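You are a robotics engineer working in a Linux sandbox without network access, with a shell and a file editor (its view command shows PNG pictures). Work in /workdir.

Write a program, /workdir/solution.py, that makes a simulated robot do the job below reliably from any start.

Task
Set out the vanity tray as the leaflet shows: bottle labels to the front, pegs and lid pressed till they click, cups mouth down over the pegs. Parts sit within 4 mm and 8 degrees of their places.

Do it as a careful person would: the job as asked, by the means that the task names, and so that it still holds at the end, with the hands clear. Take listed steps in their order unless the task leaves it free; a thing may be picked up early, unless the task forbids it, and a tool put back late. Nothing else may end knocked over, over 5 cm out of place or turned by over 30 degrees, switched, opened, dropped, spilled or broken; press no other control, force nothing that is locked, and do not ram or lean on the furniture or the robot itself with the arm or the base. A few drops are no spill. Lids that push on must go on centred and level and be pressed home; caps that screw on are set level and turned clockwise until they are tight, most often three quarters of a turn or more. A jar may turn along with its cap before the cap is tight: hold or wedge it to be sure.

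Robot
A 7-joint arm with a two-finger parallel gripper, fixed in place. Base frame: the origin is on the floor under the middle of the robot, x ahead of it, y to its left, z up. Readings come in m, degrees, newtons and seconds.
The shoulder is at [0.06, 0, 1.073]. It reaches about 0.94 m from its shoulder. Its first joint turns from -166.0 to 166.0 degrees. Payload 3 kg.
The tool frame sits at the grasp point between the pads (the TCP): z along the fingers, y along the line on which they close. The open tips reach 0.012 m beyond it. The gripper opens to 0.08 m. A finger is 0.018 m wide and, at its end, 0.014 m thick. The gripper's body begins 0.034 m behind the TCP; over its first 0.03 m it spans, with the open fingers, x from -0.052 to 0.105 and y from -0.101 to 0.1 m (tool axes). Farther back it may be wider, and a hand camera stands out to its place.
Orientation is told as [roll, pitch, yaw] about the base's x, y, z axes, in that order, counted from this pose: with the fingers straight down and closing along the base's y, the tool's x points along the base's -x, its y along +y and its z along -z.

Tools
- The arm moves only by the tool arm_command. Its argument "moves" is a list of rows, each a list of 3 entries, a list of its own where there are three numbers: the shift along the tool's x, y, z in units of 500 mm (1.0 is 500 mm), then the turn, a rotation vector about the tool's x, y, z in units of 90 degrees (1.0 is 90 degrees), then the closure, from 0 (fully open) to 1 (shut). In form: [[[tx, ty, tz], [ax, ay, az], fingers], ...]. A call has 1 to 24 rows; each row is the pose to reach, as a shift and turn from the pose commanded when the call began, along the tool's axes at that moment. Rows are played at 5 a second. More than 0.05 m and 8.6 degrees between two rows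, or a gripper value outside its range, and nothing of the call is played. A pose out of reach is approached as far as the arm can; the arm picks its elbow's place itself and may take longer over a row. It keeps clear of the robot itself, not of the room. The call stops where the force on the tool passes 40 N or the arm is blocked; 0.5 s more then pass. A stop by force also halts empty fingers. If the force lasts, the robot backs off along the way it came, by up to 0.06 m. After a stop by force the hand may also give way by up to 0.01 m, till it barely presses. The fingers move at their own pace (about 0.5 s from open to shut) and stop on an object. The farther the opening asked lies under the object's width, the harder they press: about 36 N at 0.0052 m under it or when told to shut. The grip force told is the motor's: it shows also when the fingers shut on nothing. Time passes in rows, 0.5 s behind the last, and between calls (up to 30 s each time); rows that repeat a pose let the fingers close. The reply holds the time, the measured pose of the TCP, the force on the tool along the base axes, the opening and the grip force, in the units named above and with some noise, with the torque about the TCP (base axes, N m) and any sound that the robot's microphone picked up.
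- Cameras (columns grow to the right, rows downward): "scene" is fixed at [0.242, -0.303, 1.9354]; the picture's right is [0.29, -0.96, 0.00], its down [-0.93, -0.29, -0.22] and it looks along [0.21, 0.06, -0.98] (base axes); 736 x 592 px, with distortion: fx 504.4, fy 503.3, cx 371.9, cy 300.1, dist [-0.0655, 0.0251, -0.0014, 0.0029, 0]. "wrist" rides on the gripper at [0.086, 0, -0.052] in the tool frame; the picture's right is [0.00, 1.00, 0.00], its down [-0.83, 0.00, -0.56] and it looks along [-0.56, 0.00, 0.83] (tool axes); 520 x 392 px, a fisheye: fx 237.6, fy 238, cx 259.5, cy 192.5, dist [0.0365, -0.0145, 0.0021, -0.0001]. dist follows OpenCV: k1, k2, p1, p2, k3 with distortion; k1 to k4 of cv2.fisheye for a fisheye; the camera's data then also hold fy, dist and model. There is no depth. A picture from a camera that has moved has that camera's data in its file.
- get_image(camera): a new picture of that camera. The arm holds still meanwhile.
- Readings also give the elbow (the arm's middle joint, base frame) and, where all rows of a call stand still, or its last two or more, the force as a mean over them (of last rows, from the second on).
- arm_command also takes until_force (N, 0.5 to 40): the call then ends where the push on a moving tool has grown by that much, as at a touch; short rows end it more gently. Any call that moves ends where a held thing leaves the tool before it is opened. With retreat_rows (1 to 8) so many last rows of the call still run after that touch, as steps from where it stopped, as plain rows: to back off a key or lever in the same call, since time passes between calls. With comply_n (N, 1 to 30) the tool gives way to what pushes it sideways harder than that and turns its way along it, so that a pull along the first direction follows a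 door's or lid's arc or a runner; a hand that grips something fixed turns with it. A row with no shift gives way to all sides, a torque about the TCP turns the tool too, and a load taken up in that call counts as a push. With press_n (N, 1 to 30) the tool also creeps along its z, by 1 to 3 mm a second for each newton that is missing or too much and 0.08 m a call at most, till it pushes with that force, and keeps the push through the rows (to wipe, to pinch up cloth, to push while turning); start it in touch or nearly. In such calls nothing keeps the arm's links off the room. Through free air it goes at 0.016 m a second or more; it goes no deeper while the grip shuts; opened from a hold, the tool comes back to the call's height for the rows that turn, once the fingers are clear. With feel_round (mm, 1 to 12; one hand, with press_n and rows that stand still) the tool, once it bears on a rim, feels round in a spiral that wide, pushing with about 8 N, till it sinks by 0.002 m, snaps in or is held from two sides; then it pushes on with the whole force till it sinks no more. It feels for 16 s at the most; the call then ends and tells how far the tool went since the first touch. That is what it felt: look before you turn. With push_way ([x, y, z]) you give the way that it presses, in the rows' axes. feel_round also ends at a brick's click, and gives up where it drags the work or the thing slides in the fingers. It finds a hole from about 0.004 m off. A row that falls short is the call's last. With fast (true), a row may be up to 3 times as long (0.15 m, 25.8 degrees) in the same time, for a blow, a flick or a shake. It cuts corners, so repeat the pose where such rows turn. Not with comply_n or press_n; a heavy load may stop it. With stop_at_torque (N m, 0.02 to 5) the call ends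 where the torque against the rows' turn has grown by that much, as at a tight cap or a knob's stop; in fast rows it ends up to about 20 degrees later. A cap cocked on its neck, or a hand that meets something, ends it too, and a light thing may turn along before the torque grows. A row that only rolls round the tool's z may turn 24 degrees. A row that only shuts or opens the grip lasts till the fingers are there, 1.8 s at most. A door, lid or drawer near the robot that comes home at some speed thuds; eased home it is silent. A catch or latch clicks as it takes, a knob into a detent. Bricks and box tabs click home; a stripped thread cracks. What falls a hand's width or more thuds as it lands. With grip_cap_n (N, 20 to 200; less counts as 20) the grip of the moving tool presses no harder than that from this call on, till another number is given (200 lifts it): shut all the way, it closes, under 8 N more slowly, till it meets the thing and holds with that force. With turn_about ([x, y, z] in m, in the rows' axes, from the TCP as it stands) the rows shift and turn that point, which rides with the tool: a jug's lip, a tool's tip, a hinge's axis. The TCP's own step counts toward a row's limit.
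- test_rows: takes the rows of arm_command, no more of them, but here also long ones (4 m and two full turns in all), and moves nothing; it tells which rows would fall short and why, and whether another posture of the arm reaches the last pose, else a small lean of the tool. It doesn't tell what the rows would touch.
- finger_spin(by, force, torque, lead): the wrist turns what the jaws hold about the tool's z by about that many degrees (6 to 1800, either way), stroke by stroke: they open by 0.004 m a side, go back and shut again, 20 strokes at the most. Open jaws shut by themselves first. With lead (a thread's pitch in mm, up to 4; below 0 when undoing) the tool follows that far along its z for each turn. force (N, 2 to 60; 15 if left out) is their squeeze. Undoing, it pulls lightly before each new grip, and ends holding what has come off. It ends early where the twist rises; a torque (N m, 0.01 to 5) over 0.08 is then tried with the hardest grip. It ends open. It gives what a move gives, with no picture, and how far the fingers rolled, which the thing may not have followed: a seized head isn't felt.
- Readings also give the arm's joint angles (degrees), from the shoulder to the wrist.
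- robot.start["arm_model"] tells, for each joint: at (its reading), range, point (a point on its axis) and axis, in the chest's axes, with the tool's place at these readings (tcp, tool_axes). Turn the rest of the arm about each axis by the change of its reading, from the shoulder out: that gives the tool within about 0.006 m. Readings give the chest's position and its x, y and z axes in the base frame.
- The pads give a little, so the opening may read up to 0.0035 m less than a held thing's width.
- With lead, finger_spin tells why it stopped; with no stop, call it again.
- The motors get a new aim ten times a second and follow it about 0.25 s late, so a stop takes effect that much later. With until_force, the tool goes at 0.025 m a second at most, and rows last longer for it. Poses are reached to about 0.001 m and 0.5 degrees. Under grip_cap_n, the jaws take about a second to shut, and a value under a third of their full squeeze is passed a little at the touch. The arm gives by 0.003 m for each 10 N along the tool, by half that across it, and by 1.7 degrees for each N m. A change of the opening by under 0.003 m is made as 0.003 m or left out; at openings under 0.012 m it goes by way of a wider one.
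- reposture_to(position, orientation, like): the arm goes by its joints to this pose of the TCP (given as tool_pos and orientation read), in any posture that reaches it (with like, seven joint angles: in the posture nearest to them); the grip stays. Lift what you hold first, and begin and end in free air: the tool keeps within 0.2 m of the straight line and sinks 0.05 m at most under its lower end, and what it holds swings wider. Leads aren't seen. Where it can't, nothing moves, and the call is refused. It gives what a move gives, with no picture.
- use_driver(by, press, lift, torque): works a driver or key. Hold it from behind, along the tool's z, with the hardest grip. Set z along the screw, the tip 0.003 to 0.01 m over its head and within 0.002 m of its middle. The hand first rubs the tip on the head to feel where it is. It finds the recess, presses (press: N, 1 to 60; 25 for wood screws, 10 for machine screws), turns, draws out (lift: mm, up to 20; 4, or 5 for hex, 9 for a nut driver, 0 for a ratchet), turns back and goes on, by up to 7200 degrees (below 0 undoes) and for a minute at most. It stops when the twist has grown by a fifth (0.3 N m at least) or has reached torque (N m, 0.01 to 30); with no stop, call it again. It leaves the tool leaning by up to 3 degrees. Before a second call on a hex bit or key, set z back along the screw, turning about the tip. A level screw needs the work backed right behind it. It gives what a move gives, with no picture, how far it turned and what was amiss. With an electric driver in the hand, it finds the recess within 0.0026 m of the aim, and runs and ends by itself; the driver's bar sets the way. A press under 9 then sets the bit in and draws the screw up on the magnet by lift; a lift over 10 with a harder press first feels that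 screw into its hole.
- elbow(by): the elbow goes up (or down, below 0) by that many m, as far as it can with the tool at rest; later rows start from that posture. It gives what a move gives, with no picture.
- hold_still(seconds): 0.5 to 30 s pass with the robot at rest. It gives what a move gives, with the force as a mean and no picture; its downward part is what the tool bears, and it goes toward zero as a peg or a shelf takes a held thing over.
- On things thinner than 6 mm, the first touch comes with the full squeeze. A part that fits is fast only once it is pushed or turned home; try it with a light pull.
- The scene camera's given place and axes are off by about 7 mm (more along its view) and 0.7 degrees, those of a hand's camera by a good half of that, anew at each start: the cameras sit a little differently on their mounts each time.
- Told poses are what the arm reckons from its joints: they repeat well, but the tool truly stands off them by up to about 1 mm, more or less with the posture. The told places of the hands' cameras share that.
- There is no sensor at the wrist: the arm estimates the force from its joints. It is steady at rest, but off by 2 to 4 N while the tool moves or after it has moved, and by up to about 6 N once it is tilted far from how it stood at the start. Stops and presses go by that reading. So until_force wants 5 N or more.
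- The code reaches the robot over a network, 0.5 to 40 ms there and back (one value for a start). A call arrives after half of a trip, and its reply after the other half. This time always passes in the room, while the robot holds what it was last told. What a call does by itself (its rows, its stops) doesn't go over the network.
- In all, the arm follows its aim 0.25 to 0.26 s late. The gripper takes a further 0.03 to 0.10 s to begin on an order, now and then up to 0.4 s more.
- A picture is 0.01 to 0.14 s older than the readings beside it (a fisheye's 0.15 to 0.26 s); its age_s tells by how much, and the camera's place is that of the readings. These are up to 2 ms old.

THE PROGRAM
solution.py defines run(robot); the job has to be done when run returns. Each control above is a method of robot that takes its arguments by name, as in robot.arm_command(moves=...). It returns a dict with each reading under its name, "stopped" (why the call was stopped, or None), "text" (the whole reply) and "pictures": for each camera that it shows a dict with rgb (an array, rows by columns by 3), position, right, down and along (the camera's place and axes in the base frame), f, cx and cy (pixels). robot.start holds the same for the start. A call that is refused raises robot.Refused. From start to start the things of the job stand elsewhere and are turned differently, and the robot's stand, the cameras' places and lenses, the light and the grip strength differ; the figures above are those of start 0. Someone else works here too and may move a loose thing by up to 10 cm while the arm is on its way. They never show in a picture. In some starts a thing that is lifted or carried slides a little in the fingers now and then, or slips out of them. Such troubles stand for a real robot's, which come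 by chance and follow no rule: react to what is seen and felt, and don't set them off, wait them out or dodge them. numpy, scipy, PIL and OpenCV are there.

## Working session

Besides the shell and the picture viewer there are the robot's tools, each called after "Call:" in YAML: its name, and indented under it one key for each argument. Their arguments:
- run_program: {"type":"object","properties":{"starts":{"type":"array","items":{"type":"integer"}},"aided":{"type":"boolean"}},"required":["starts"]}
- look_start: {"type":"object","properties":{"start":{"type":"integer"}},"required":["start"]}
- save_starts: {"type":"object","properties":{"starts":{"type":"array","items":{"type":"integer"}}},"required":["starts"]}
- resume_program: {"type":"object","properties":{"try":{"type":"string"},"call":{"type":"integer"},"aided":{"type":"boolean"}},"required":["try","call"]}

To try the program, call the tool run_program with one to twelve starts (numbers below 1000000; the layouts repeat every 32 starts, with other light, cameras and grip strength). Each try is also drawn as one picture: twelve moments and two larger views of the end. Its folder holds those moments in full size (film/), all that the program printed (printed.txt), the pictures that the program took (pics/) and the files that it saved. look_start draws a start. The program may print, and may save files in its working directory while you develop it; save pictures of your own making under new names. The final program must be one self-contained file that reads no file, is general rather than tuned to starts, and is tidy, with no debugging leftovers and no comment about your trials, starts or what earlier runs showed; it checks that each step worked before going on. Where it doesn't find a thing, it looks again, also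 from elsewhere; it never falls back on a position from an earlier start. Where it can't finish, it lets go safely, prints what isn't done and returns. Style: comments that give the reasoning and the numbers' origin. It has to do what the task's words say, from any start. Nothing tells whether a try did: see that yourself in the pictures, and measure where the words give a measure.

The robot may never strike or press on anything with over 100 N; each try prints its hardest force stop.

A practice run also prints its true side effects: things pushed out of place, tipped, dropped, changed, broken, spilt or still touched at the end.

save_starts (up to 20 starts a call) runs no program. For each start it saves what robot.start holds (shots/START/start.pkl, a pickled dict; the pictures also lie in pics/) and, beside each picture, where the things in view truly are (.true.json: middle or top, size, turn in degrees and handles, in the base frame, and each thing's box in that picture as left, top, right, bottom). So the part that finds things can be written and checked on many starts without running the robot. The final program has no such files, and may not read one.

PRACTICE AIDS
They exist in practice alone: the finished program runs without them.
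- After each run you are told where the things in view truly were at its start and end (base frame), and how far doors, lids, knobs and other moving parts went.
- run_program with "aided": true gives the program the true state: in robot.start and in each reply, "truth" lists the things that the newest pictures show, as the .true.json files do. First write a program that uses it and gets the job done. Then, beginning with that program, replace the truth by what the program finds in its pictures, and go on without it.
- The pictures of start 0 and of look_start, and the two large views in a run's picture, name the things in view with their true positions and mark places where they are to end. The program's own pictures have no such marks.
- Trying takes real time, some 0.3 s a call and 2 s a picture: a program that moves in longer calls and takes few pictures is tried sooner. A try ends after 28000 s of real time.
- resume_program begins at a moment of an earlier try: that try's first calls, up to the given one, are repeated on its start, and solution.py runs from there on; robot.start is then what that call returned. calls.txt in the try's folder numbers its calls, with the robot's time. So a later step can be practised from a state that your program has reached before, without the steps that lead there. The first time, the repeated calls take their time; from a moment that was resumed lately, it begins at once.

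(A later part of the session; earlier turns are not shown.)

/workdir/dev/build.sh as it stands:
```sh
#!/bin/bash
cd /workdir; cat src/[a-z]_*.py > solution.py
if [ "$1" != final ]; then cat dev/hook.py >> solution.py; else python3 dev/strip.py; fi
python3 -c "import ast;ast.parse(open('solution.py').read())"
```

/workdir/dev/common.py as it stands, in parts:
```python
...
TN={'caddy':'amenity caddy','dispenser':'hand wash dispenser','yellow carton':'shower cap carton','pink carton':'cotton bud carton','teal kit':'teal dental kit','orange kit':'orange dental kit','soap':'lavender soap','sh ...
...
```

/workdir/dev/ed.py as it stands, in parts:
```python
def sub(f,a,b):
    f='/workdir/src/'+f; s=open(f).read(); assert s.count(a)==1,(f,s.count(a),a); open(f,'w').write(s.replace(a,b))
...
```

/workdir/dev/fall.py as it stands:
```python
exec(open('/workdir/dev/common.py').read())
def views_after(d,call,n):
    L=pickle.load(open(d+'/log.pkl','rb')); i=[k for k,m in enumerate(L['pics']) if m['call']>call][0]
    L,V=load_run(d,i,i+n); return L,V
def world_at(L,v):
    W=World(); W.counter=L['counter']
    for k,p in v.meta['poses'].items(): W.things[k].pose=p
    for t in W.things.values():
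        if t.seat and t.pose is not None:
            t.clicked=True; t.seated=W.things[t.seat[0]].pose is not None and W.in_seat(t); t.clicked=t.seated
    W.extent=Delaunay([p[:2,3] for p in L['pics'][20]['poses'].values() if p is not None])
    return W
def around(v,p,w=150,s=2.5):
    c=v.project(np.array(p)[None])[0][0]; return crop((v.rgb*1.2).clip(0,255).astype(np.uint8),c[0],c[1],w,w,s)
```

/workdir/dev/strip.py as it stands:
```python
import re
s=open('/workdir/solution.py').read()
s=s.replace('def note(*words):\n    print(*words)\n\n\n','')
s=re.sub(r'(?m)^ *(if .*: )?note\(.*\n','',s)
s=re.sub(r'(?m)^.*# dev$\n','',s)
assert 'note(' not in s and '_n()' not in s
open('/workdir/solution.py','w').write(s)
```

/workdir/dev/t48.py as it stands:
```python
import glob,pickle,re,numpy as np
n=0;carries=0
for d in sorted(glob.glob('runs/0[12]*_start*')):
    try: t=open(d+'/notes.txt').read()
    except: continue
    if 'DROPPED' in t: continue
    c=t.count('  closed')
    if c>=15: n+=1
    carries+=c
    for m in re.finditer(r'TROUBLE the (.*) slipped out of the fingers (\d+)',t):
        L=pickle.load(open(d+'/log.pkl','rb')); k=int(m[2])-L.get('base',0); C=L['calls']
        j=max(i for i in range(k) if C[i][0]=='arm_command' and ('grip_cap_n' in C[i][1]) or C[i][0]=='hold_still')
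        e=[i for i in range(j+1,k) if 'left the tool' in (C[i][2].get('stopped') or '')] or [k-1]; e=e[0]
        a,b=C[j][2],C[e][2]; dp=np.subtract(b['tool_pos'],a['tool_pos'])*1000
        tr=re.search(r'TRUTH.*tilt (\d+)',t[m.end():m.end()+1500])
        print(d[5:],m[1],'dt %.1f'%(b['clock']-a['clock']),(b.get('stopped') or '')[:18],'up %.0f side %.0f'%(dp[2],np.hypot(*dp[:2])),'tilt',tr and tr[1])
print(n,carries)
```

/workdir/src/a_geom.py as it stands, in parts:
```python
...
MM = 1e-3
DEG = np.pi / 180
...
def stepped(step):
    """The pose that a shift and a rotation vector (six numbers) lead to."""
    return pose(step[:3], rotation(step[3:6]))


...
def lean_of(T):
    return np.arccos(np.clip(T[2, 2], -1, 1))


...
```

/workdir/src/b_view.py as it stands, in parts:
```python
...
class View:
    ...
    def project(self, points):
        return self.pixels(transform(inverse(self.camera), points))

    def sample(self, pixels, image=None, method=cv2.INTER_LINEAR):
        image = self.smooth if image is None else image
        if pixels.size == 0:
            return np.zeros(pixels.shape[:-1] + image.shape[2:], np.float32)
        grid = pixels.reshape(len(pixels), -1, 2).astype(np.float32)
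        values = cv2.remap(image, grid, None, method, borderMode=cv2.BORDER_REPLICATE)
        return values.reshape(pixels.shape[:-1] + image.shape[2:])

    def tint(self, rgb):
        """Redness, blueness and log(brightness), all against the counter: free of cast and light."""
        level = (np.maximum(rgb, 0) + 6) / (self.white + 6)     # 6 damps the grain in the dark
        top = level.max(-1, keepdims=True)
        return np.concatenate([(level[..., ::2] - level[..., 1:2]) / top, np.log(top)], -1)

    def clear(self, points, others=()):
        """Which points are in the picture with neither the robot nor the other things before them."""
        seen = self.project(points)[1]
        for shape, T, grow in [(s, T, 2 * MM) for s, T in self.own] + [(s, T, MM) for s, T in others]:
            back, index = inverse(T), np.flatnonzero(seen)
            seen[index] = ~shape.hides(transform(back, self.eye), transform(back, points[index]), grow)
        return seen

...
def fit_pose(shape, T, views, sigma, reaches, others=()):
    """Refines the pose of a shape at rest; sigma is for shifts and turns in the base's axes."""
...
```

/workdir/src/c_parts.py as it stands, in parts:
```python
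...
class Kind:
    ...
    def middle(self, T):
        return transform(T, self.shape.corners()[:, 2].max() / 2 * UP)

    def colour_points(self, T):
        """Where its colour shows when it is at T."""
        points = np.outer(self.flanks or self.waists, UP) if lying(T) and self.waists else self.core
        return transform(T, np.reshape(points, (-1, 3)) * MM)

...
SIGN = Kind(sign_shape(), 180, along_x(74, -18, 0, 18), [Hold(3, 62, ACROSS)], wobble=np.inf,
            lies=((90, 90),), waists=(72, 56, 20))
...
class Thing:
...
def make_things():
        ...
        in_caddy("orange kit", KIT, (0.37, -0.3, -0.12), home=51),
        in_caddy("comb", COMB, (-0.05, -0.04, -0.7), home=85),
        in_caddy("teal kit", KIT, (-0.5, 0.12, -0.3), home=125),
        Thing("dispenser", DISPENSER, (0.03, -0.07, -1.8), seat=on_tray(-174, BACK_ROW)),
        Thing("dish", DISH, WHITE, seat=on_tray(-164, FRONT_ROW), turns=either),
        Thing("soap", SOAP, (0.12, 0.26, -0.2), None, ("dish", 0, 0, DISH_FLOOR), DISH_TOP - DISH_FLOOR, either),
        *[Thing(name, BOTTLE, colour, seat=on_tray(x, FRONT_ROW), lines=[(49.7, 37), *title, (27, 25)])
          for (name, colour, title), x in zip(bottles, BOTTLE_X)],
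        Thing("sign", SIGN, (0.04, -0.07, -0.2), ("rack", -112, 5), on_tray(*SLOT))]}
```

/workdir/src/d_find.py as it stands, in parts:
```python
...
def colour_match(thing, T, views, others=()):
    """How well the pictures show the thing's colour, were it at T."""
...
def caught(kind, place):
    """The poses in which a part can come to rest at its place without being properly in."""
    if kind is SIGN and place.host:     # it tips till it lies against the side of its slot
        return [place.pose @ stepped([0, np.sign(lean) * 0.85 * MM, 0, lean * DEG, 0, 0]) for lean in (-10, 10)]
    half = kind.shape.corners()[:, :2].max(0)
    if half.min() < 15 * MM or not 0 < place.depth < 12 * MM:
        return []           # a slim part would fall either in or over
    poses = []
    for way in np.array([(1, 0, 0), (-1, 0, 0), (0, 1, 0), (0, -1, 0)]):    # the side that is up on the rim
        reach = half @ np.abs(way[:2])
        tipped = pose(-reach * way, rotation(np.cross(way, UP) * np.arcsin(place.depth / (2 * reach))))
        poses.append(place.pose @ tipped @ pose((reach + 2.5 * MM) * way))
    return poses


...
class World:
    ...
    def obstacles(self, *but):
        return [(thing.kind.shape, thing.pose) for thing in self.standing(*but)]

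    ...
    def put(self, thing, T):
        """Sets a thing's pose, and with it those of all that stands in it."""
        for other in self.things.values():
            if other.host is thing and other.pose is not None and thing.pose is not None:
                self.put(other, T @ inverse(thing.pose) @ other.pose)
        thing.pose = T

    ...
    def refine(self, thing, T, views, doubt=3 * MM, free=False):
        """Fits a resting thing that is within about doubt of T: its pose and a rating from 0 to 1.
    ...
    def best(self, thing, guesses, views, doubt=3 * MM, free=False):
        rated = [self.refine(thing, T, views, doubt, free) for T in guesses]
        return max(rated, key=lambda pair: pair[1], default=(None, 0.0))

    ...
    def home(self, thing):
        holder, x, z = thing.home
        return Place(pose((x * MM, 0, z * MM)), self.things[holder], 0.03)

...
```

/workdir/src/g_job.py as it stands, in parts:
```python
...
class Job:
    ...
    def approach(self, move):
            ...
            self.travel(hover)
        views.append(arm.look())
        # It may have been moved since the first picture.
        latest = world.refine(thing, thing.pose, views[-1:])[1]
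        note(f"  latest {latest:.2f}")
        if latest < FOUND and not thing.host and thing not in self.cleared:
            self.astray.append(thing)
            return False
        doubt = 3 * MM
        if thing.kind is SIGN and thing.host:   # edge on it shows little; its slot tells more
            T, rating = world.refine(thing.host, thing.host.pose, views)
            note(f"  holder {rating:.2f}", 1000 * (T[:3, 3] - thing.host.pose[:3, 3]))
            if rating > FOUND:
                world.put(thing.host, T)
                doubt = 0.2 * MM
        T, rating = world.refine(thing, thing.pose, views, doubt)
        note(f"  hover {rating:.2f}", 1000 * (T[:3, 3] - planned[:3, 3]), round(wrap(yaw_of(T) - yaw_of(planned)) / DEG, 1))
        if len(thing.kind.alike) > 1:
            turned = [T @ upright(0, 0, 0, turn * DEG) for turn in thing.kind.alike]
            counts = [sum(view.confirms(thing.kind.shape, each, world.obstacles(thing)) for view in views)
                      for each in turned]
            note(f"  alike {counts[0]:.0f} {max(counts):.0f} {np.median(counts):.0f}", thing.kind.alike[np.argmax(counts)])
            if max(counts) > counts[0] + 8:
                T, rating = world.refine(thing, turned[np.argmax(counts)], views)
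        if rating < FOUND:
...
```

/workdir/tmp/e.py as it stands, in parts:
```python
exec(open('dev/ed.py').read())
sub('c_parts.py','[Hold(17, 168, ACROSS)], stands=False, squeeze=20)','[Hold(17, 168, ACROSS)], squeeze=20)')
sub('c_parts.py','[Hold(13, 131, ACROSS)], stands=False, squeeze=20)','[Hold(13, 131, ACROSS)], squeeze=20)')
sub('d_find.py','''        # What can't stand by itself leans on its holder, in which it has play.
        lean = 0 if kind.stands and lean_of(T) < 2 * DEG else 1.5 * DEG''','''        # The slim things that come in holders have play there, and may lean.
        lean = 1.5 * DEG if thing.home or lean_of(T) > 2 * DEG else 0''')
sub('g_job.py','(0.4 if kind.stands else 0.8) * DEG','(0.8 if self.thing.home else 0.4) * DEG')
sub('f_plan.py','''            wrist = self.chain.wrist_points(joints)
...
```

```bash
cd /workdir; sed -n '/^sign seat/,$p' runs/030_start21/notes.txt | cut -c1-170; echo; sed -n '/^sign seat/,$p' runs/030_start20/notes.txt | cut -c1-170;  echo; sed -n '/^sign seat/,$p' runs/030_start19/notes.txt | cut -c1-170
```

```text
sign seat cost 0.0 w 3 [ 0. -0.] call 640
  latest 0.19
  holder 0.79 [ 0.7 -0.3  0.1]
  hover 0.19 [ 0.6 -0.2  0.3] -0.2
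   relocate rack there 0.68
   relocate sign there 0.21
   TRUTH sign [0.17, 0.462, 0.785] tilt 2 yaw 45.0 [0.745, 0.825] err [ 0.1  1.6 -1. ] lean 2
sign seat cost 0.0 w 3 [ 0. -0.] call 656
  latest 0.14
  holder 0.78 [0.1 0.9 0.1]
  hover 0.06 [-0.1  1.1  0.1] -0.1
   relocate rack there 0.79
   relocate sign there 0.25
   TRUTH sign [0.17, 0.462, 0.785] tilt 2 yaw 45.0 [0.745, 0.825] err [ 0.2  1.7 -0.8] lean 2
sign seat cost 0.0 w 3 [ 0. -0.] call 672
  latest 0.20
  holder 0.74 [ 0.6  0.4 -0. ]
  hover 0.17 [ 0.7  0.2 -0.1] 0.2
   relocate rack there 0.94
   relocate sign there 0.25
   TRUTH sign [0.17, 0.462, 0.785] tilt 2 yaw 45.0 [0.745, 0.825] err [-0.   1.5 -0.6] lean 3
sign seat cost 0.0 w 3 [ 0. -0.] call 689
  latest 0.20
  holder 0.83 [ 0.4  0.3 -0. ]
  hover 0.16 [ 0.4  0.3 -0. ] -0.0
   relocate rack there 0.93
   relocate sign there 0.21
   TRUTH sign [0.17, 0.462, 0.785] tilt 2 yaw 45.0 [0.745, 0.825] err [-0.2  1.1 -0.4] lean 3
sign seat cost 0.0 w 3 [ 0. -0.] call 705
  latest 0.25
  holder 0.81 [ 0.1 -0.1  0.1]
  hover 0.11 [ 0.4 -0.5  0.1] 0.2
   relocate rack there 0.91
   relocate sign there 0.24
   TRUTH sign [0.17, 0.462, 0.785] tilt 2 yaw 45.0 [0.745, 0.825] err [-0.1  1.1 -0.2] lean 3
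sign seat cost 0.0 w 3 [ 0. -0.] call 722
  latest 0.12
  holder 0.75 [ 0.4 -0.2 -0.5]
  hover 0.12 [ 0.7 -0.5 -0.5] 0.2
   relocate rack there 0.92
   relocate sign there 0.28
   TRUTH sign [0.17, 0.462, 0.785] tilt 2 yaw 45.0 [0.745, 0.825] err [-0.1  0.5 -0.6] lean 3
sign seat cost 0.0 w 3 [ 0. -0.] call 739
  latest 0.16
  holder 0.77 [0.2 0.4 0.2]
  hover 0.23 [0.4 0.2 0.2] 0.1
  closed w2.5 f27.8 s0.93 r0.95 [-0.   0.1  0. ]
  felt 0.1 758
  host 0.69 tray [-0.1 -0.8 -0.1]
  lowered [0. 0.] [ 0.5 -0.  -0.1] of 10.0 [-2.3, 0.8, 1.4] 762
  after 0.69 rival 0.20 [ 1.5 -0.1  0.1] 3.1

sign seat cost 0.0 w 3 [ 0. -0.] call 513
  latest 0.78
  holder 0.63 [0.6 0.7 0.1]
  hover 0.78 [0.7 0.6 0.1] -0.0
  closed w2.4 f36.3 s0.97 r0.96 [-0.7  0.  -0.2]
  felt 0.3 530
  host 0.75 tray [ 0.7 -0.5  0.1]
  lowered [0. 0.] [-0.1 -0.5  9.3] of 10.0 [0.4, -0.7, 3.1] 534
  felt 0.0 542
  host 0.77 tray [-0.5  0.1 -0.1]
  lowered [0. 0.] [-0.3 -0.1  9.9] of 10.0 [0.0, -0.2, 2.5] 546
  lowered [-1.  1.] [ 0.8 -0.3  9.6] of 10.0 [0.6, -0.6, 2.2] 550
  lowered [ 1. -1.] [ 0.  -0.2  0.2] of 10.0 [0.8, 0.5, 0.1] 554
  after 0.68 rival 0.14 [ 1.6 -0.6  0.1] 2.7

sign seat cost 0.0 w 3 [ 0. -0.] call 445
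  latest 0.81
  holder 0.82 [ 0.6 -0.4  0.1]
  hover 0.79 [ 0.3 -0.1  0.1] -0.2
  closed w2.5 f34.8 s0.88 r0.88 [-1.   0.1 -0.4]
  felt -0.6 462
  host 0.79 tray [ 0.4 -0.8  0.1]
  lowered [0. 0.] [ 0.5 -0.3  8.9] of 10.0 [-1.1, -1.0, 2.0] 466
  felt -0.6 474
  host 0.78 tray [-0.  -0.1  0. ]
  lowered [0. 0.] [ 1.2 -0.5 -0.7] of 10.0 [-1.9, -0.7, 10.0] 480
  after 0.73 rival 0.15 [ 2.  -0.1 -0.5] 2.6
```

```bash
cd /workdir; dev/build.sh; cat dev/common.py; cat > dev/t50.py <<'EOF'
exec(open('/workdir/dev/fall.py').read())
L,V=views_after('runs/030_start21',640,2)
W=world_at(L,V[-1]); s=W.things['sign']
ims=[]
for v in V:
    T=s.pose; others=W.obstacles(s)
    T2,fit=fit_pose(s.kind.shape,T,[v],[.003,.003,.0005,.03,.03,.003],[4,3,2,2],others)
    print(fit.support,fit.count,colour_match(s,T2,[v],others),(T2-T)[:3,3]*1000,lean_of(T2)/DEG)
    core=s.kind.colour_points(T2); print(v.clear(core,others),v.tint(v.sample(v.project(core)[0])))
    ims.append(around(v,s.kind.middle(T),200,3))
print([t for t in V[0].meta['truth'] if 'sign' in t['name']])
cv2.imwrite('/tmp/a.png',np.hstack(ims)[...,::-1])
EOF
python dev/t50.py
```

```text
import sys,glob,pickle,json,os,time
sys.path.insert(0,'/workdir/dev')
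for f in sorted(glob.glob('/workdir/src/[a-y]_*.py')):
    exec(compile(open(f).read(),f,'exec'),globals())
from mont import *
_n=lambda:0
_nudged=nudged
def nudged(T,step,frame=None): return _nudged(T,np.asarray(step))
np.set_printoptions(precision=4,suppress=True,linewidth=170)
def overlay(view,items,s=4,box=None,gain=1.3,size=None,others=()):
    pts=[view.visible_edges(sh,T,others)[1] for sh,T in items]
    allp=np.vstack(pts)
    if box is None:
        if len(allp)==0: return np.zeros((10,10,3),np.uint8)
        lo,hi=allp.min(0)-8,allp.max(0)+8; c=(lo+hi)/2; w,h=hi-lo
        if size: s=size/max(w,h); w=h=max(w,h)
    else: c=np.array(box[:2]); w,h=box[2:]
    im=crop(np.clip(view.rgb*gain,0,255).astype(np.uint8),c[0],c[1],w,h,s)
    cols=[(255,0,0),(0,255,0),(0,80,255),(255,0,255),(255,255,0),(0,255,255)]
    for k,p in enumerate(pts):
        for u in (p-(c-[w/2,h/2]))*s: cv2.circle(im,(int(u[0]*16),int(u[1]*16)),16 if s>1.6 else 8,cols[k%6],-1,cv2.LINE_AA,4)
    return im
def ortho(view,T,xr,yr,z,s):
    X,Y=np.meshgrid(np.arange(xr[0],xr[1],1/s),np.arange(yr[1],yr[0],-1/s))
    px,ok=view.project(transform(T,np.stack([X,Y,0*X+z],-1)*MM))
    return view.sample(px,view.rgb,cv2.INTER_CUBIC)*ok[...,None]
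def fit_shape(builder,par,T,views,reaches=(5,4,3,2,2),fixed=(),psig=(4,4,0,0,0,5),others=()):
    keys=[k for k in par if k not in fixed]; par=dict(par)
    sig=np.concatenate([np.array(psig)*np.array([MM]*3+[DEG]*3),np.full(len(keys),3.0)])+1e-9
    for reach in reaches:
        sh=builder(**par); M=[]
        for v in views:
            eye=transform(inverse(T),v.eye); P,tn,ho=sh.edges(eye); k=~sh.hides(eye,P,-0.4*MM); k[k]=v.clear(transform(T,P[k]),others)
            _,px,nr,ho=v.visible_edges(sh,T,others); o,s=v.steps(px,nr,ho,reach); M.append((v,eye,k,nr,(px*nr).sum(1)+o,s))
        def res(z):
            d=z*sig; s2=builder(**{**par,**{k:par[k]+d[6+i] for i,k in enumerate(keys)}}); T2=nudged(T,d[:6],pose(T[:3,3]))
            return np.concatenate([(v.project(transform(T2,s2.edges(eye)[0][k]))[0]*nr).sum(1)-f for v,eye,k,nr,f,s in M])
        z=np.zeros(len(sig)); r=res(z); J=[]
        for e in np.eye(len(z)):
            try: J.append((res(2e-3*e)-r)/2e-3)
            except Exception: J.append((res(-2e-3*e)-r)/-2e-3)
        J=np.stack(J,1); w0=np.concatenate([m[5] for m in M])
        for k in np.geomspace(reach*.6,0.5,6):
            w=w0/(1+((r+J@z)/k)**2)**2; H=J.T@(J*w[:,None])+np.eye(len(z)); z=-np.linalg.solve(H,J.T@(w*r))
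        d=z*sig; T=nudged(T,d[:6],pose(T[:3,3]))
        for i,k in enumerate(keys): par[k]+=d[6+i]
    sd=np.sqrt(np.diag(np.linalg.inv(H)))*sig
    print('  pos',T[:3,3],round(yaw_of(T)/DEG,1),' '.join(f'{k}={par[k]:.1f}({sd[6+i]:.1f})' for i,k in enumerate(keys)),'support %.2f'%((w0*(abs(r+J@z)<.8)).mean()))
    return par,T
def load_run(d,first=0,last=None):
    L=pickle.load(open(d+'/log.pkl','rb')); views=[]
    fs=sorted(glob.glob(d+'/pics/*_wrist.png'),key=lambda f:int(os.path.basename(f).split('_')[0]))
    metas=[m for m in L['pics'] if m['camera']=='wrist']; fs=fs[len(fs)-len(metas):]
    for f,m in list(zip(fs,metas))[first:last]:
        p=json.load(open(f[:-4]+'.json')); p['rgb']=cv2.imread(f)[:,:,::-1].copy()
        if 'tool' in m: v=View(p,m['tool'],L['mount'],m['width'])
        else:
            told=pose(p['position'],Rotation.from_matrix(np.transpose([p['right'],p['down'],p['along']])).as_matrix())
            v=View(p,told@inverse(L['mount']),L['mount']@L['mount_error'],m['width'])
        v.meta=m; v.file=f; views.append(v)
    return L,views
def truth_of(L):
    out=[]
    for tr in [L['start'].get('truth')]+[m['truth'] for m in L['pics']]:
        if not tr: continue
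        if isinstance(tr,dict):
            lists=[tr['things']] if 'things' in tr else [x['things'] if isinstance(x,dict) else x for x in tr.values()]
        else: lists=[tr]
        for l in lists:
            for t in l:
                if 'centre' in t and not any(o['name']==t['name'] and np.linalg.norm(np.subtract(o['centre'],t['centre']))<0.005 for o in out): out.append(t)
    return out
SURVEYS={int(d.split('start')[1]):d for d in sorted(glob.glob('/workdir/runs/00[78]_start*'))}
TN={'caddy':'amenity caddy','dispenser':'hand wash dispenser','yellow carton':'shower cap carton','pink carton':'cotton bud carton','teal kit':'teal dental kit','orange kit':'orange dental kit','soap':'lavender soap','shampoo':'shampoo miniature','shower gel':'shower gel miniature','body lotion':'body lotion miniature','left cup':'rinse cup','right cup':'rinse cup','dish':'china soap dish','conditioner':'conditioner miniature','jar':'cotton pad jar','comb':'comb carton','sign':'welcome sign','left peg':'cup peg','right peg':'cup peg','lid':'wooden jar lid'}
def truth_err(th,tr):
    c=transform(th.pose,(th.kind.shape.corners().min(0)+th.kind.shape.corners().max(0))/2)
    ts=[t for t in tr if t['name']==TN.get(th.name)]
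    if not ts: return None
    t=min(ts,key=lambda t:np.linalg.norm(c-t['centre']))
    per=360 if th.kind is BOTTLE else th.kind.period
    return (c-t['centre'])*1000, (wrap(yaw_of(th.pose)/DEG-t['yaw'],per) if per else 0)
def judge(view,sh,T,size=380,others=(),gain=1.3):
    P,px,nr,ho=view.visible_edges(sh,T,others); o,s=view.steps(px,nr,ho,2)
    if not len(px): return np.zeros((size,size,3),np.uint8)
    lo,hi=px.min(0)-8,px.max(0)+8; c=(lo+hi)/2; w=max(hi-lo); k=size/w
    g=view.rgb*gain if gain else 255*(view.rgb/255)**0.55
    im=crop(np.clip(g,0,255).astype(np.uint8),c[0],c[1],w,w,k)
    for u,oo,ss in zip((px-(c-w/2))*k,o,s): cv2.circle(im,(int(u[0]*16),int(u[1]*16)),20,(0,255,0) if ss>0.5 and abs(oo)<0.8 else (255,255,0) if ss>0.5 else (255,0,0),-1,cv2.LINE_AA,4)
    return im
def fit_groups(builder,par,groups,reaches=(4,3,2,2),fixed=()):
    """groups: [ [(view, T_world)], psig, others(list per view) ]; each group's poses move together in the part's own frame"""
    keys=[k for k in par if k not in fixed]; par=dict(par); G=len(groups)
    sig=np.concatenate([np.array(g[1])*np.array([MM]*3+[DEG]*3) for g in groups]+[np.full(len(keys),2.0)])+1e-9
    D=[np.eye(4) for g in groups]
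    for reach in reaches:
        sh=builder(**par); M=[]
        for gi,g in enumerate(groups):
            for v,T0,others in g[0]:
                T=T0@D[gi]; eye=transform(inverse(T),v.eye); P,tn,ho=sh.edges(eye); k=~sh.hides(eye,P,-0.4*MM); k[k]=v.clear(transform(T,P[k]),others)
                _,px,nr,ho=v.visible_edges(sh,T,others); o,s=v.steps(px,nr,ho,reach); M.append((gi,T,v,eye,k,nr,(px*nr).sum(1)+o,s))
        def res(z):
            d=z*sig; s2=builder(**{**par,**{k:par[k]+d[6*G+i] for i,k in enumerate(keys)}})
            return np.concatenate([(v.project(transform(T@pose(d[6*gi:6*gi+3],rotation(d[6*gi+3:6*gi+6])),s2.edges(eye)[0][k]))[0]*nr).sum(1)-f for gi,T,v,eye,k,nr,f,s in M])
        z=np.zeros(len(sig)); r=res(z); J=[]
        for e in np.eye(len(z)):
            try: J.append((res(2e-3*e)-r)/2e-3)
            except Exception: J.append((res(-2e-3*e)-r)/-2e-3)
        J=np.stack(J,1); w0=np.concatenate([m[-1] for m in M])
        for k in np.geomspace(reach*.6,0.5,6):
            w=w0/(1+((r+J@z)/k)**2)**2; H=J.T@(J*w[:,None])+np.eye(len(z)); z=-np.linalg.solve(H,J.T@(w*r))
        d=z*sig
        for gi in range(G): D[gi]=D[gi]@pose(d[6*gi:6*gi+3],rotation(d[6*gi+3:6*gi+6]))
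        for i,k in enumerate(keys): par[k]+=d[6*G+i]
    sd=np.sqrt(np.diag(np.linalg.inv(H)))*sig
    print('  ',' '.join(f'{k}={par[k]:.1f}({sd[6*G+i]:.1f})' for i,k in enumerate(keys)),'support %.2f'%((w0*(abs(r+J@z)<.8)).mean()), [ (x[:3,3]*1000).round(1).tolist() for x in D])
    return par,D
def groups_of(V,n,W):
    """hover view; closed+gauge views (same pose in the hand); later views of it seated"""
    idx=[i for i,v in enumerate(V) if v.meta['holding']==n]
    oth=lambda v:[(W[k].kind.shape,p) for k,p in v.meta['poses'].items() if k!=n and p is not None]
    hv=V[idx[0]-1]; held=V[idx[0]+1].meta['held']; yaw=3 if W[n].kind.period else 0
    G=[([(hv,V[idx[0]].meta['poses'][n],oth(hv))],(2,2,.2,0,0,yaw)),([(V[i],V[i].tool@held,oth(V[i])) for i in idx[:2]],(2,2,.3,.2,.2,yaw))]
    T=V[min(idx[-1]+2,len(V)-1)].meta['poses'][n]
    later=[v for v in V[idx[-1]+1:] if np.linalg.norm(v.eye-T[:3,3])<0.24 and len(v.visible_edges(W[n].kind.shape,T,oth(v))[0])>30]
    later=later[:1]+later[1::max(1,len(later)//6)]
    return G+[([(v,T,oth(v)) for v in later],(2,2,.5,0.2,0.2,yaw))]
0.67464906 100 0.2676949 [-0.5736  1.9803  0.0115] 1.0146113093411355
[ True  True  True] [[ 0.0626 -0.1363 -0.837 ]
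 [ 0.0452 -0.153  -0.8238]
 [ 0.1336 -0.2058 -0.4443]]
0.57419467 98 0.3346938 [-1.1272  2.6804 -0.0007] 1.8275549602312922
[ True  True  True] [[ 0.05   -0.128  -0.6954]
 [ 0.0794 -0.1483 -0.591 ]
 [ 0.1612 -0.1768 -1.0909]]
[{'name': 'welcome sign', 'centre': [0.17, 0.462, 0.785], 'size': [0.06, 0.003, 0.08], 'yaw': 45.0, 'tilt': 2, 'foot_top_z': [0.745, 0.825]}]
```

View /tmp/a.png

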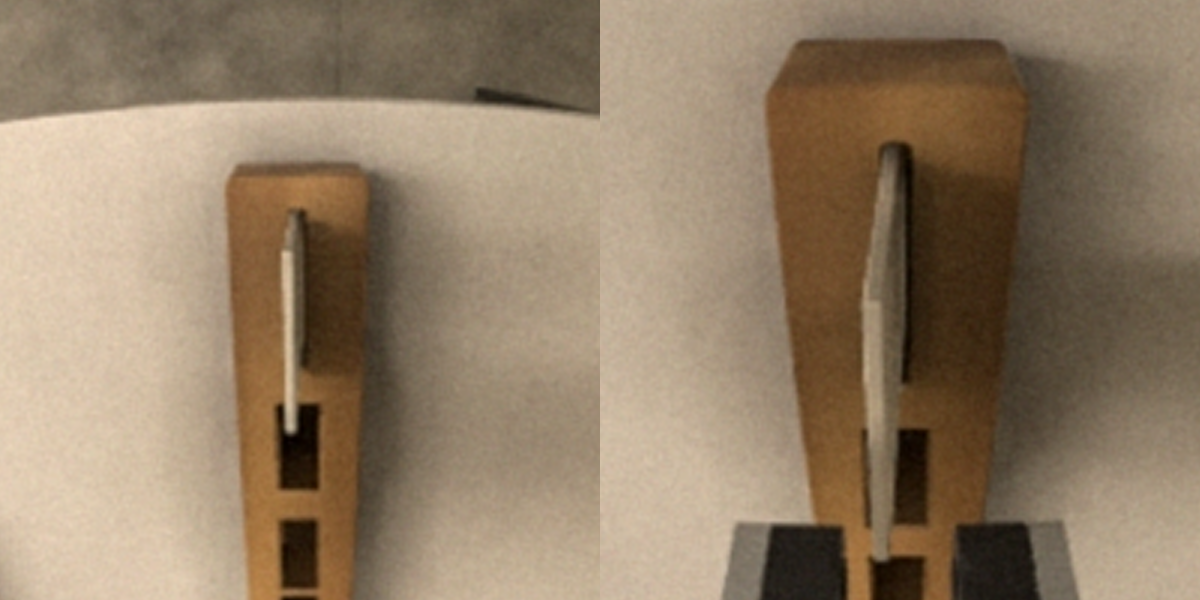

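```bash
cd /workdir; cat > /tmp/e2.py <<'EOF'
exec(open('dev/ed.py').read())
sub('d_find.py',"""        return [place.pose @ stepped([0, np.sign(lean) * 0.85 * MM, 0, lean * DEG, 0, 0]) for lean in (-10, 10)]
""","""        return [place.pose @ stepped([0, play / 2, 0, play / place.depth, 0, 0]) for play in (-1.7 * MM, 1.7 * MM)]
""")
sub('c_parts.py','Thing("sign", SIGN, (0.04, -0.07, -0.2)','Thing("sign", SIGN, (0.05, -0.1, -0.4)')
sub('g_job.py',"""        doubt = 3 * MM
        if thing.kind is SIGN and thing.host:   # edge on it shows little; its slot tells more
""","""        guesses, doubt = [thing.pose], 3 * MM
        if thing.kind is SIGN and thing.host:   # edge on it shows little; its slot tells more
""")
sub('g_job.py',"""                doubt = 0.2 * MM
        T, rating = world.refine(thing, thing.pose, views, doubt)
""","""                guesses, doubt = [thing.pose] + caught(SIGN, world.home(thing)), 0.2 * MM
        T, rating = world.best(thing, guesses, views, doubt)
""")
EOF
python /tmp/e2.py; cat > dev/t50.py <<'EOF'
exec(open('/workdir/dev/fall.py').read())
for d,c in (('030_start21',640),('030_start21',656),('030_start21',722),('030_start20',513),('030_start19',445)):
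    L,V=views_after('runs/'+d,c,2)
    W=world_at(L,V[-1]); s=W.things['sign']; s.host=W.things['rack']
    W.put(s.host,W.refine(s.host,s.host.pose,V)[0])
    for T in [s.pose,W.home(s).pose]+caught(SIGN,W.home(s)):
        T,r=W.refine(s,T,V,.2*MM); print('%.2f'%r,'%.1f'%(lean_of(T)/DEG),end=' | ')
    print()
EOF
python dev/t50.py; python dev/t48.py; python dev/story.py 028_start10 028_start11 | cut -c1-420; ls runs
```

```text
0.34 0.8 | 0.34 0.8 | 0.01 3.5 | 0.70 2.1 | 
0.13 1.5 | 0.20 0.6 | 0.04 2.3 | 0.70 2.0 | 
0.22 3.1 | 0.20 1.2 | 0.11 4.2 | 0.67 2.0 | 
0.67 1.5 | 0.04 1.0 | 0.00 3.0 | 0.63 2.1 | 
0.64 1.5 | 0.31 0.7 | 0.02 2.7 | 0.65 2.1 | 
013_start0 right cup dt 1.3 stopped in row 4:  up 46 side 56 tilt None
013_start0 right cup dt 1.7 stopped in row 5:  up 89 side 39 tilt None
024_start12 lid dt 2.8 stopped in row 10: up 108 side 144 tilt None
024_start15 soap dt 4.0 stopped in row 16: up 125 side 161 tilt None
024_start15 shampoo dt 1.6 stopped in row 4:  up 25 side 28 tilt None
026_start2 right cup dt 0.9 stopped in row 1:  up 18 side 0 tilt 0
026_start2 sign dt 2.4 stopped in row 8:  up 54 side 136 tilt 90
026_start7 soap dt 2.0 stopped in row 6:  up 123 side 35 tilt 0
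026_start9 conditioner dt 1.5 stopped in row 4:  up 41 side 43 tilt 0
19 432
== 028_start10
left peg seat c0 @34 thud DROP <left peg 0.28 l1>
left cup ASIDE c0 @53 <left cup 0.63 l0> (t0/0 e1)
left peg seat c1 @63 <left peg 0.55 l97> <left peg 0.60 l98>
left cup ASIDE c0 @79 DROP <left cup 0.67 l0> (t0/0 e0); ASIDE c0 @103 <left peg 0.72 l90> <left peg 0.72 l91>; ASIDE c0 @120 v
right cup ASIDE c0 @144 DROP <right cup 0.59 l0> (t0/0 e1)
left peg ASIDE c7 @164 v; seat c5 @188 v
right peg seat c1 @210 DROP <right peg 0.42 l1>; seat c1 @230 v
jar seat c0 @311 DROP <jar 0.37 l3>; seat c0 @328 <jar 0.42 l15> <jar 0.44 l15>; seat c0 @344 <jar 0.48 l15> <jar 0.44 l15>; seat c0 @358 <jar 0.50 l15> <jar 0.44 l16>; seat c0 @372 <jar 0.45 l16> <jar 0.46 l17>; seat c0 @386 <jar 0.44 l0>; seat c1 @395; seat c1 @400 <jar 0.44 l0>; seat c1 @409 <jar 0.45 l0>; seat c1 @420 v
caddy seat c5 @481 thud DROP <caddy 0.21 l0> (t90/0 e-) <caddy 0.23 l0> (t90/0 e-) found caddy 0.18 !!lost caddy
dispenser seat c0 @525; seat c0 @531 thud DROP <dispenser 0.09 l88> (t91/0 e-) <dispenser 0.07 l0> (t91/0 e-) found dispenser 0.15 !!lost dispenser
dish seat c0 @575 DROP <dish 0.81 l0> (t0/0 e0); seat c0 @593 <yellow ca 0.84 l89> (t90/89 e0) <yellow ca 0.89 l90> (t90/90 e0); seat c0 @607 v
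soap seat c1 @628 DROP <soap 0.68 l0> (t0/0 e2); seat c1 @645 v; seat c3 @673 v; seat c2 @699 v; seat c3 @726 v
conditioner seat c3 @789; seat c6 @795; seat c4 @802 DROP <condition 0.67 l0> (t0/0 e19); seat c2 @819 (t0/0 e19); seat c2 @832; seat c2 @836; seat c2 @842; seat c2 @848; seat c4 @853; seat c2 @857; seat c4 @863; seat c4 @869 !!the fingers did not close on the condition (t0/0 e19); seat c4 @884; seat c2 @890; seat c4 @895 (t0/0 e18); seat c4 @908 <condition 0.64 l0> (t0/0 e2)
shower gel seat c1 @919 DROP <shower ge 0.76 l90> (t90/90 e1) <shower ge 0.64 l90> (t90/90 e0) !!no way shower gel
body lotion seat c1 @945 thud, DROP thud <body loti 0.08 l0> (t90/0 e-) <body loti 0.02 l0> (t90/0 e-) found body lotion 0.0 !!lost body lotion
sign seat c0 @986 thud DROP <sign 0.73 l90> (t90/90 e0) <sign 0.80 l90> (t90/90 e0)
body lotion ASIDE c0 @1008 <body loti 0.09 l90> (t90/0 e-) <body loti 0.02 l0> (t90/0 e-) found body lotion 0.0; ASIDE c0 @1043 <body loti 0.08 l0> (t90/0 e-) <body loti 0.02 l0> (t90/0 e-) found body lotion 0.0; ASIDE c0 @1078 <body loti 0.09 l0> (t90/0 e-) <body loti 0.02 l0> (t90/0 e-) found body lotion 0.0; ASIDE c0 @1113 <body loti 0.05 l0> (t90/0 e-) <body loti 0.02 l0> (t90/0 e-) found body lotion 0.0; ASIDE c
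caddy seat c4 @1537 <caddy 0.24 l0> (t90/0 e-) <caddy 0.21 l0> (t90/0 e-) found caddy 0.2 !!lost caddy
dispenser seat c1 @1574 <dispenser 0.13 l90> (t91/0 e-) <dispenser 0.12 l91> (t91/0 e-) !!no way dispenser
conditioner seat c4 @1612; seat c2 @1618; seat c2 @1624 v v v !!no way shower gel
body lotion seat c0 @1657 <body loti 0.10 l90> (t90/0 e-) <body loti 0.02 l0> (t90/0 e-) found body lotion 0.0 !!lost body lotion; ASIDE c0 @1691 <body loti 0.09 l90> (t90/0 e-) <body loti 0.02 l0> (t90/0 e-) found body lotion 0.0; ASIDE c0 @1726 <body loti 0.10 l90> (t90/0 e-) <body loti 0.02 l0> (t90/0 e-) found body lotion 0.0; ASIDE c0 @1761 <body loti 0.03 l0> (t90/0 e-) <body loti 0.02 l0> (t90/0 e-) found body
Not done: ['caddy', 'yellow carton', 'pink carton', 'orange kit', 'comb', 'teal kit', 'dispenser', 'shower gel', 'body lotion', 'sign']
== 028_start11
left peg seat c0 @32 DROP <left peg 0.30 l88> <left peg 0.44 l88>; seat c3 @54 v
right peg seat c2 @78 DROP <right peg 0.60 l105> <right peg 0.64 l106>; ASIDE c22 @103 v; ASIDE c16 @125 v; seat c0 @149 v
left cup seat c0 @173 DROP <left cup 0.69 l95> (t95/95 e1) <left cup 0.75 l95> (t95/95 e1); ASIDE c16 @202 v; ASIDE c4 @226 v; seat c0 @251 v
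jar seat c0 @321 DROP <jar 0.58 l91> <jar 0.58 l91>; ASIDE c8 @345 <jar 0.40 l90> <jar 0.49 l90>; ASIDE c8 @363 <jar 0.41 l90> <jar 0.46 l90>; ASIDE c8 @381 <jar 0.44 l90> <jar 0.52 l90>; ASIDE c8 @399 <jar 0.40 l90> <jar 0.49 l90>; ASIDE c6 @417 <jar 0.43 l90> <jar 0.49 l90>; ASIDE c6 @435 v; seat c0 @459 v
lid seat c0 @480 thud DROP <lid 0.11 l139> <lid 0.11 l139>; seat c0 @522 v v v v v v v v v v v v v v v v v v !!the lid does not go in 657 v; seat c0 @671 v v v v v v v v v v v v v v v v v v !!the lid does not go in 810 v; seat c0 @824 v v v v v v v v v v v v v v v v v v !!the lid does not go in 959 v; seat c0 @974 v v v v v v v v v v v v v v v v v v !!the lid does not go in 1109 v
pink carton seat c0 @1197 <dispenser 0.42 l0> (t0/0 e4); seat c0 @1208 DROP <pink cart 0.69 l0> (t0/0 e2); seat c2 @1226 v
orange kit seat c0 @1249 thud DROP <orange ki 0.61 l64> (t67/64 e5) <orange ki 0.64 l67> (t67/113 e2); ASIDE c10 @1270 v; seat c6 @1290 v
comb seat c4 @1315 thud DROP <comb 0.61 l11> (t104/11 e67) <comb 0.26 l91> (t104/11 e-) found comb 0.05 found comb 0.23 !!no way comb
teal kit seat c0 @1358 DROP <teal kit 0.78 l92> (t90/92 e4) <teal kit 0.74 l93> (t90/93 e2); ASIDE c14 @1381 v; ASIDE c7 @1402; ASIDE c8 @1407 !!the teal kit slipped out of the fingers 14 <teal kit 0.52 l91> (t90/89 e2) <teal kit 0.61 l91> (t90/89 e2); seat c6 @1431 thud !!the teal kit slipped out of the fingers 14 <teal kit 0.55 l90> (t90/90 e2) <teal kit 0.64 l90> (t90/90 e2); seat c6 @1454 v !!the arm did not get 
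dispenser seat c0 @1503 DROP <dispenser 0.33 l0> (t0/0 e3); seat c0 @1519 v
conditioner ASIDE c1 @1580; ASIDE c1 @1584; ASIDE c1 @1588 DROP <condition 0.71 l90> (t90/90 e1) <condition 0.75 l88> (t90/88 e0) !!no way soap
conditioner ASIDE c12 @1656 v; ASIDE c4 @1678 !!the arm did not get there (out of reach) 1 v; ASIDE c4 @1716 !!the fingers did not close on the condition <condition 0.75 l90> (t90/90 e1) <condition 0.71 l90> (t90/90 e1); ASIDE c4 @1735 !!the arm did not get there (out of reach) 1 v; ASIDE c4 @1770 !!the fingers did not close on the condition <condition 0.66 l89> (t90/89 e1) <condition 0.68 l89> (t90/89 e1); ASIDE c4 
shower gel seat c0 @1824 DROP <shower ge 0.81 l91> (t90/91 e1) <shower ge 0.85 l91> (t90/91 e1); ASIDE c2 @1849 !!the fingers did not close on the shower ge <shower ge 0.82 l91> (t90/91 e1) <shower ge 0.84 l90> (t90/90 e1); ASIDE c2 @1869 v; seat c0 @1889; seat c0 @1893; seat c0 @1898 v
body lotion seat c6 @1918 DROP <body loti 0.78 l90> (t90/90 e1) <body loti 0.81 l89> (t90/89 e1); ASIDE c6 @1942 v; ASIDE c4 @1962 v; seat c3 @1983; seat c4 @1987; seat c4 @1992; seat c3 @1996 v
sign seat c1 @2016 thud DROP <sign 0.34 l91> (t90/91 e14) <sign 0.33 l90> (t90/90 e2) !!no way sign
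lid seat c2 @2045 v v v v v v v v v v v v v v v v v v !!the lid does not go in 2179 v; seat c2 @2194 v v v v v v v v v v v v v v v v v v !!the lid does not go in 2330 v; seat c2 @2345 v v v v v v v v v v v v v v v v v v !!the lid does not go in 2480 v; seat c2 @2493 v v v v v v v v v v v v v v v v v v !!the lid does not go in 2628 v; seat c2 @2642 v v v v !!held as it is now, it leaves the hand no r v !!no way comb !
conditioner ASIDE c4 @2703 v; seat c2 @2726; seat c2 @2730 v !!no way sign
Not done: ['lid', 'comb', 'soap', 'sign']
002_start1
004_start0
005_start0
006_start0
007_start0
007_start7
008_start1
008_start10
008_start11
008_start2
008_start3
008_start4
008_start5
008_start6
008_start8
008_start9
009_start0
010_start0
011_start0
012_start0
013_start0
013_start1
014_start0
015_start1
016_start0
017_start0
018_start32
019_start32
020_start32
021_start1
021_start32
021_start4
021_start5
022_start33
022_start36
022_start6
022_start8
023_start33
023_start6
024_start12
024_start13
024_start14
024_start15
025_start16
025_start17
026_start2
026_start3
026_start7
026_start9
027_start35
028_start10
028_start11
029_start18
029_start39
030_start19
030_start20
030_start21
```

```bash
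cd /workdir; cat dev/t14.py | head -30; cat dev/t36.py; cat > dev/t51.py <<'EOF'
exec(open('/workdir/dev/fall.py').read())
ims=[]
for d,c,n in (('028_start10',925,'shower gel'),('028_start10',538,'dispenser'),('028_start10',488,'caddy'),('028_start10',992,'sign'),('028_start11',1322,'comb'),('028_start11',2022,'sign'),('028_start11',1595,'conditioner'),('028_start10',808,'conditioner')):
    L,V=views_after('runs/'+d,c,4)
    t=[t for v in V for t in v.meta['truth'] if t['name']==TN[n]]
    print(n,t[-1], [v.meta['call'] for v in V])
    v=V[1]
    ims.append(around(v,t[-1]['centre'],260,1.5))
cv2.imwrite('/tmp/a.png',np.vstack([np.hstack(ims[:4]),np.hstack(ims[4:])])[...,::-1])
EOF
python dev/t51.py
```

```text
exec(open('/workdir/dev/common.py').read())
class FakeArm:
    def __init__(s,ch): s.chain=ch; s.go(pose((0.55,0,1.05),tool_axes(0)))
    def go(s,T): s.tool=T; s.joints=s.chain.solve(T[None])[0][0]
    def after(s,m): s.go(over(m.thing,m.place.pose@m.grip.tool,m.grip.opening))
def world_of(n):
    poses,counter,start=pickle.load(open(f'tmp/world{n}.pkl','rb'))
    W=World(); W.counter=counter; ch=Chain(start)
    tr=truth_of(pickle.load(open(SURVEYS[n]+'/log.pkl','rb')))
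    for k,T in poses.items():
        th=W.things[k]; th.pose=T
        if th.kind is BOTTLE: th.pose=T@upright(0,0,0,-truth_err(th,tr)[1]*DEG)
    W.extent=Delaunay([t.pose[:2,3] for t in W.things.values()])
    return W,FakeArm(ch)
def plan_all(W,ch,until=None):
    out=[]
    for th in W.things.values():
        if not th.seat: continue
        if th.name==until: break
        for k in range(5):
            m=next_move(ch,W,th)
            if m.grip is None: out.append('%s NONE'%th.name); th.pose=W.seats(th)[0].pose; break
            if m.place.host is None:
                out.append('[%s: %s aside %.1f t%.0f]'%(th.name,m.thing.name,m.cost,tool_angles(m.grip.tool)[1]/DEG)); m.thing.pose=m.place.pose; ch.after(m); continue
            if m.cost>6.6 or k: out.append('%s %.1f t%.0f'%(th.name,m.cost,tool_angles(m.grip.tool)[1]/DEG))
            th.pose=m.place.pose; ch.after(m); break
        th.seated=True
    return out
if __name__=='__main__' and len(sys.argv)>1:
  for n in map(int,sys.argv[1:]):
import sys; args=sys.argv[1:]; sys.argv=sys.argv[:1]
exec(open('/workdir/dev/t14.py').read())
rng=np.random.default_rng(int(args[0]))
names=args[1:] or ['left peg','left cup','jar','lid','yellow carton','orange kit','comb','teal kit','dispenser','shampoo','body lotion','sign']
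for name in names:
  for rep in range(3):
    n=int(rng.integers(12)); W,ch=world_of(n); th=W.things[name]
    for o in W.things.values():
        if o is th: break
        if o.seat: o.pose=W.seats(o)[0].pose; o.seated=True
    a,b=th.pose[:2,3],W.seats(th)[0].pose[:2,3]; ter=W.terrain(th)
    for _ in range(500):
        p=a+rng.uniform(0,1)*(b-a)+rng.normal(0,0.03,2); lie=th.kind.lies[0]
        T=upright(*p,W.counter,rng.uniform(0,6.28))@th.kind.resting(*lie)
        sk=transform(T,th.kind.shape.skin(7*MM)); h=ter.height[ter.cells(sk)]-W.counter
        if h.max()<0.001: break
        if h.max()<0.022 and np.median(h)>0.009: T=shifted(T,h.max()*UP); break
    th.pose=T; out=[]; t0=time.time()
    for k in range(6):
        m=next_move(ch,W,th)
        if m.grip is None: out.append('NONE'); break
        t=lambda P:round(tool_angles(P@m.grip.tool)[1]/DEG)
        out.append('%s%s %.1f (%d>%d)'%('' if m.thing is th else m.thing.name+' ','seat' if m.place.host else 'lay' if lying(m.place.pose) else 'stand',m.cost,t(m.thing.pose),t(m.place.pose)))
        m.thing.pose=m.place.pose; ch.after(m)
        if m.place.host: break
    print(name,n,'z%.0f'%(1000*(sk[:,2].min()+T[2,3]*0-W.counter+h.max())),'%.0fs'%(time.time()-t0),'; '.join(out),flush=True)
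shower gel {'name': 'shower gel miniature', 'centre': [0.741, 0.396, 0.754], 'size': [0.028, 0.028, 0.083], 'yaw': -143.0, 'tilt': 90, 'foot_top_z': [0.74, 0.769]} [929, 934, 938, 941]
dispenser {'name': 'hand wash dispenser', 'centre': [0.001, 0.67, 0.769], 'size': [0.058, 0.066, 0.191], 'yaw': 51.0, 'tilt': 91, 'foot_top_z': [0.727, 0.81]} [539, 544, 548, 551]
caddy {'name': 'amenity caddy', 'centre': [0.345, 0.635, 0.769], 'size': [0.1, 0.058, 0.062], 'yaw': 17.0, 'tilt': 90, 'foot_top_z': [0.74, 0.798]} [491, 496, 499, 501]
sign {'name': 'welcome sign', 'centre': [0.489, 0.331, 0.761], 'size': [0.06, 0.003, 0.08], 'yaw': -21.0, 'tilt': 90, 'foot_top_z': [0.76, 0.763]} [995, 1000, 1003, 1005]
comb {'name': 'comb carton', 'centre': [0.279, 0.426, 0.766], 'size': [0.026, 0.013, 0.15], 'yaw': 4.0, 'tilt': 104, 'foot_top_z': [0.74, 0.792]} [1324, 1330, 1333, 1336]
sign {'name': 'welcome sign', 'centre': [0.336, 0.315, 0.754], 'size': [0.06, 0.003, 0.08], 'yaw': -46.0, 'tilt': 90, 'foot_top_z': [0.74, 0.769]} [2026, 2031, 2035, 2038]
conditioner {'name': 'conditioner miniature', 'centre': [0.319, 0.247, 0.754], 'size': [0.028, 0.028, 0.083], 'yaw': -45.0, 'tilt': 90, 'foot_top_z': [0.734, 0.774]} [1596, 1601, 1605, 1608]
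conditioner {'name': 'conditioner miniature', 'centre': [0.555, 0.486, 0.801], 'size': [0.028, 0.028, 0.083], 'yaw': -52.0, 'tilt': 0, 'foot_top_z': [0.76, 0.843]} [811, 816, 819, 822]
```

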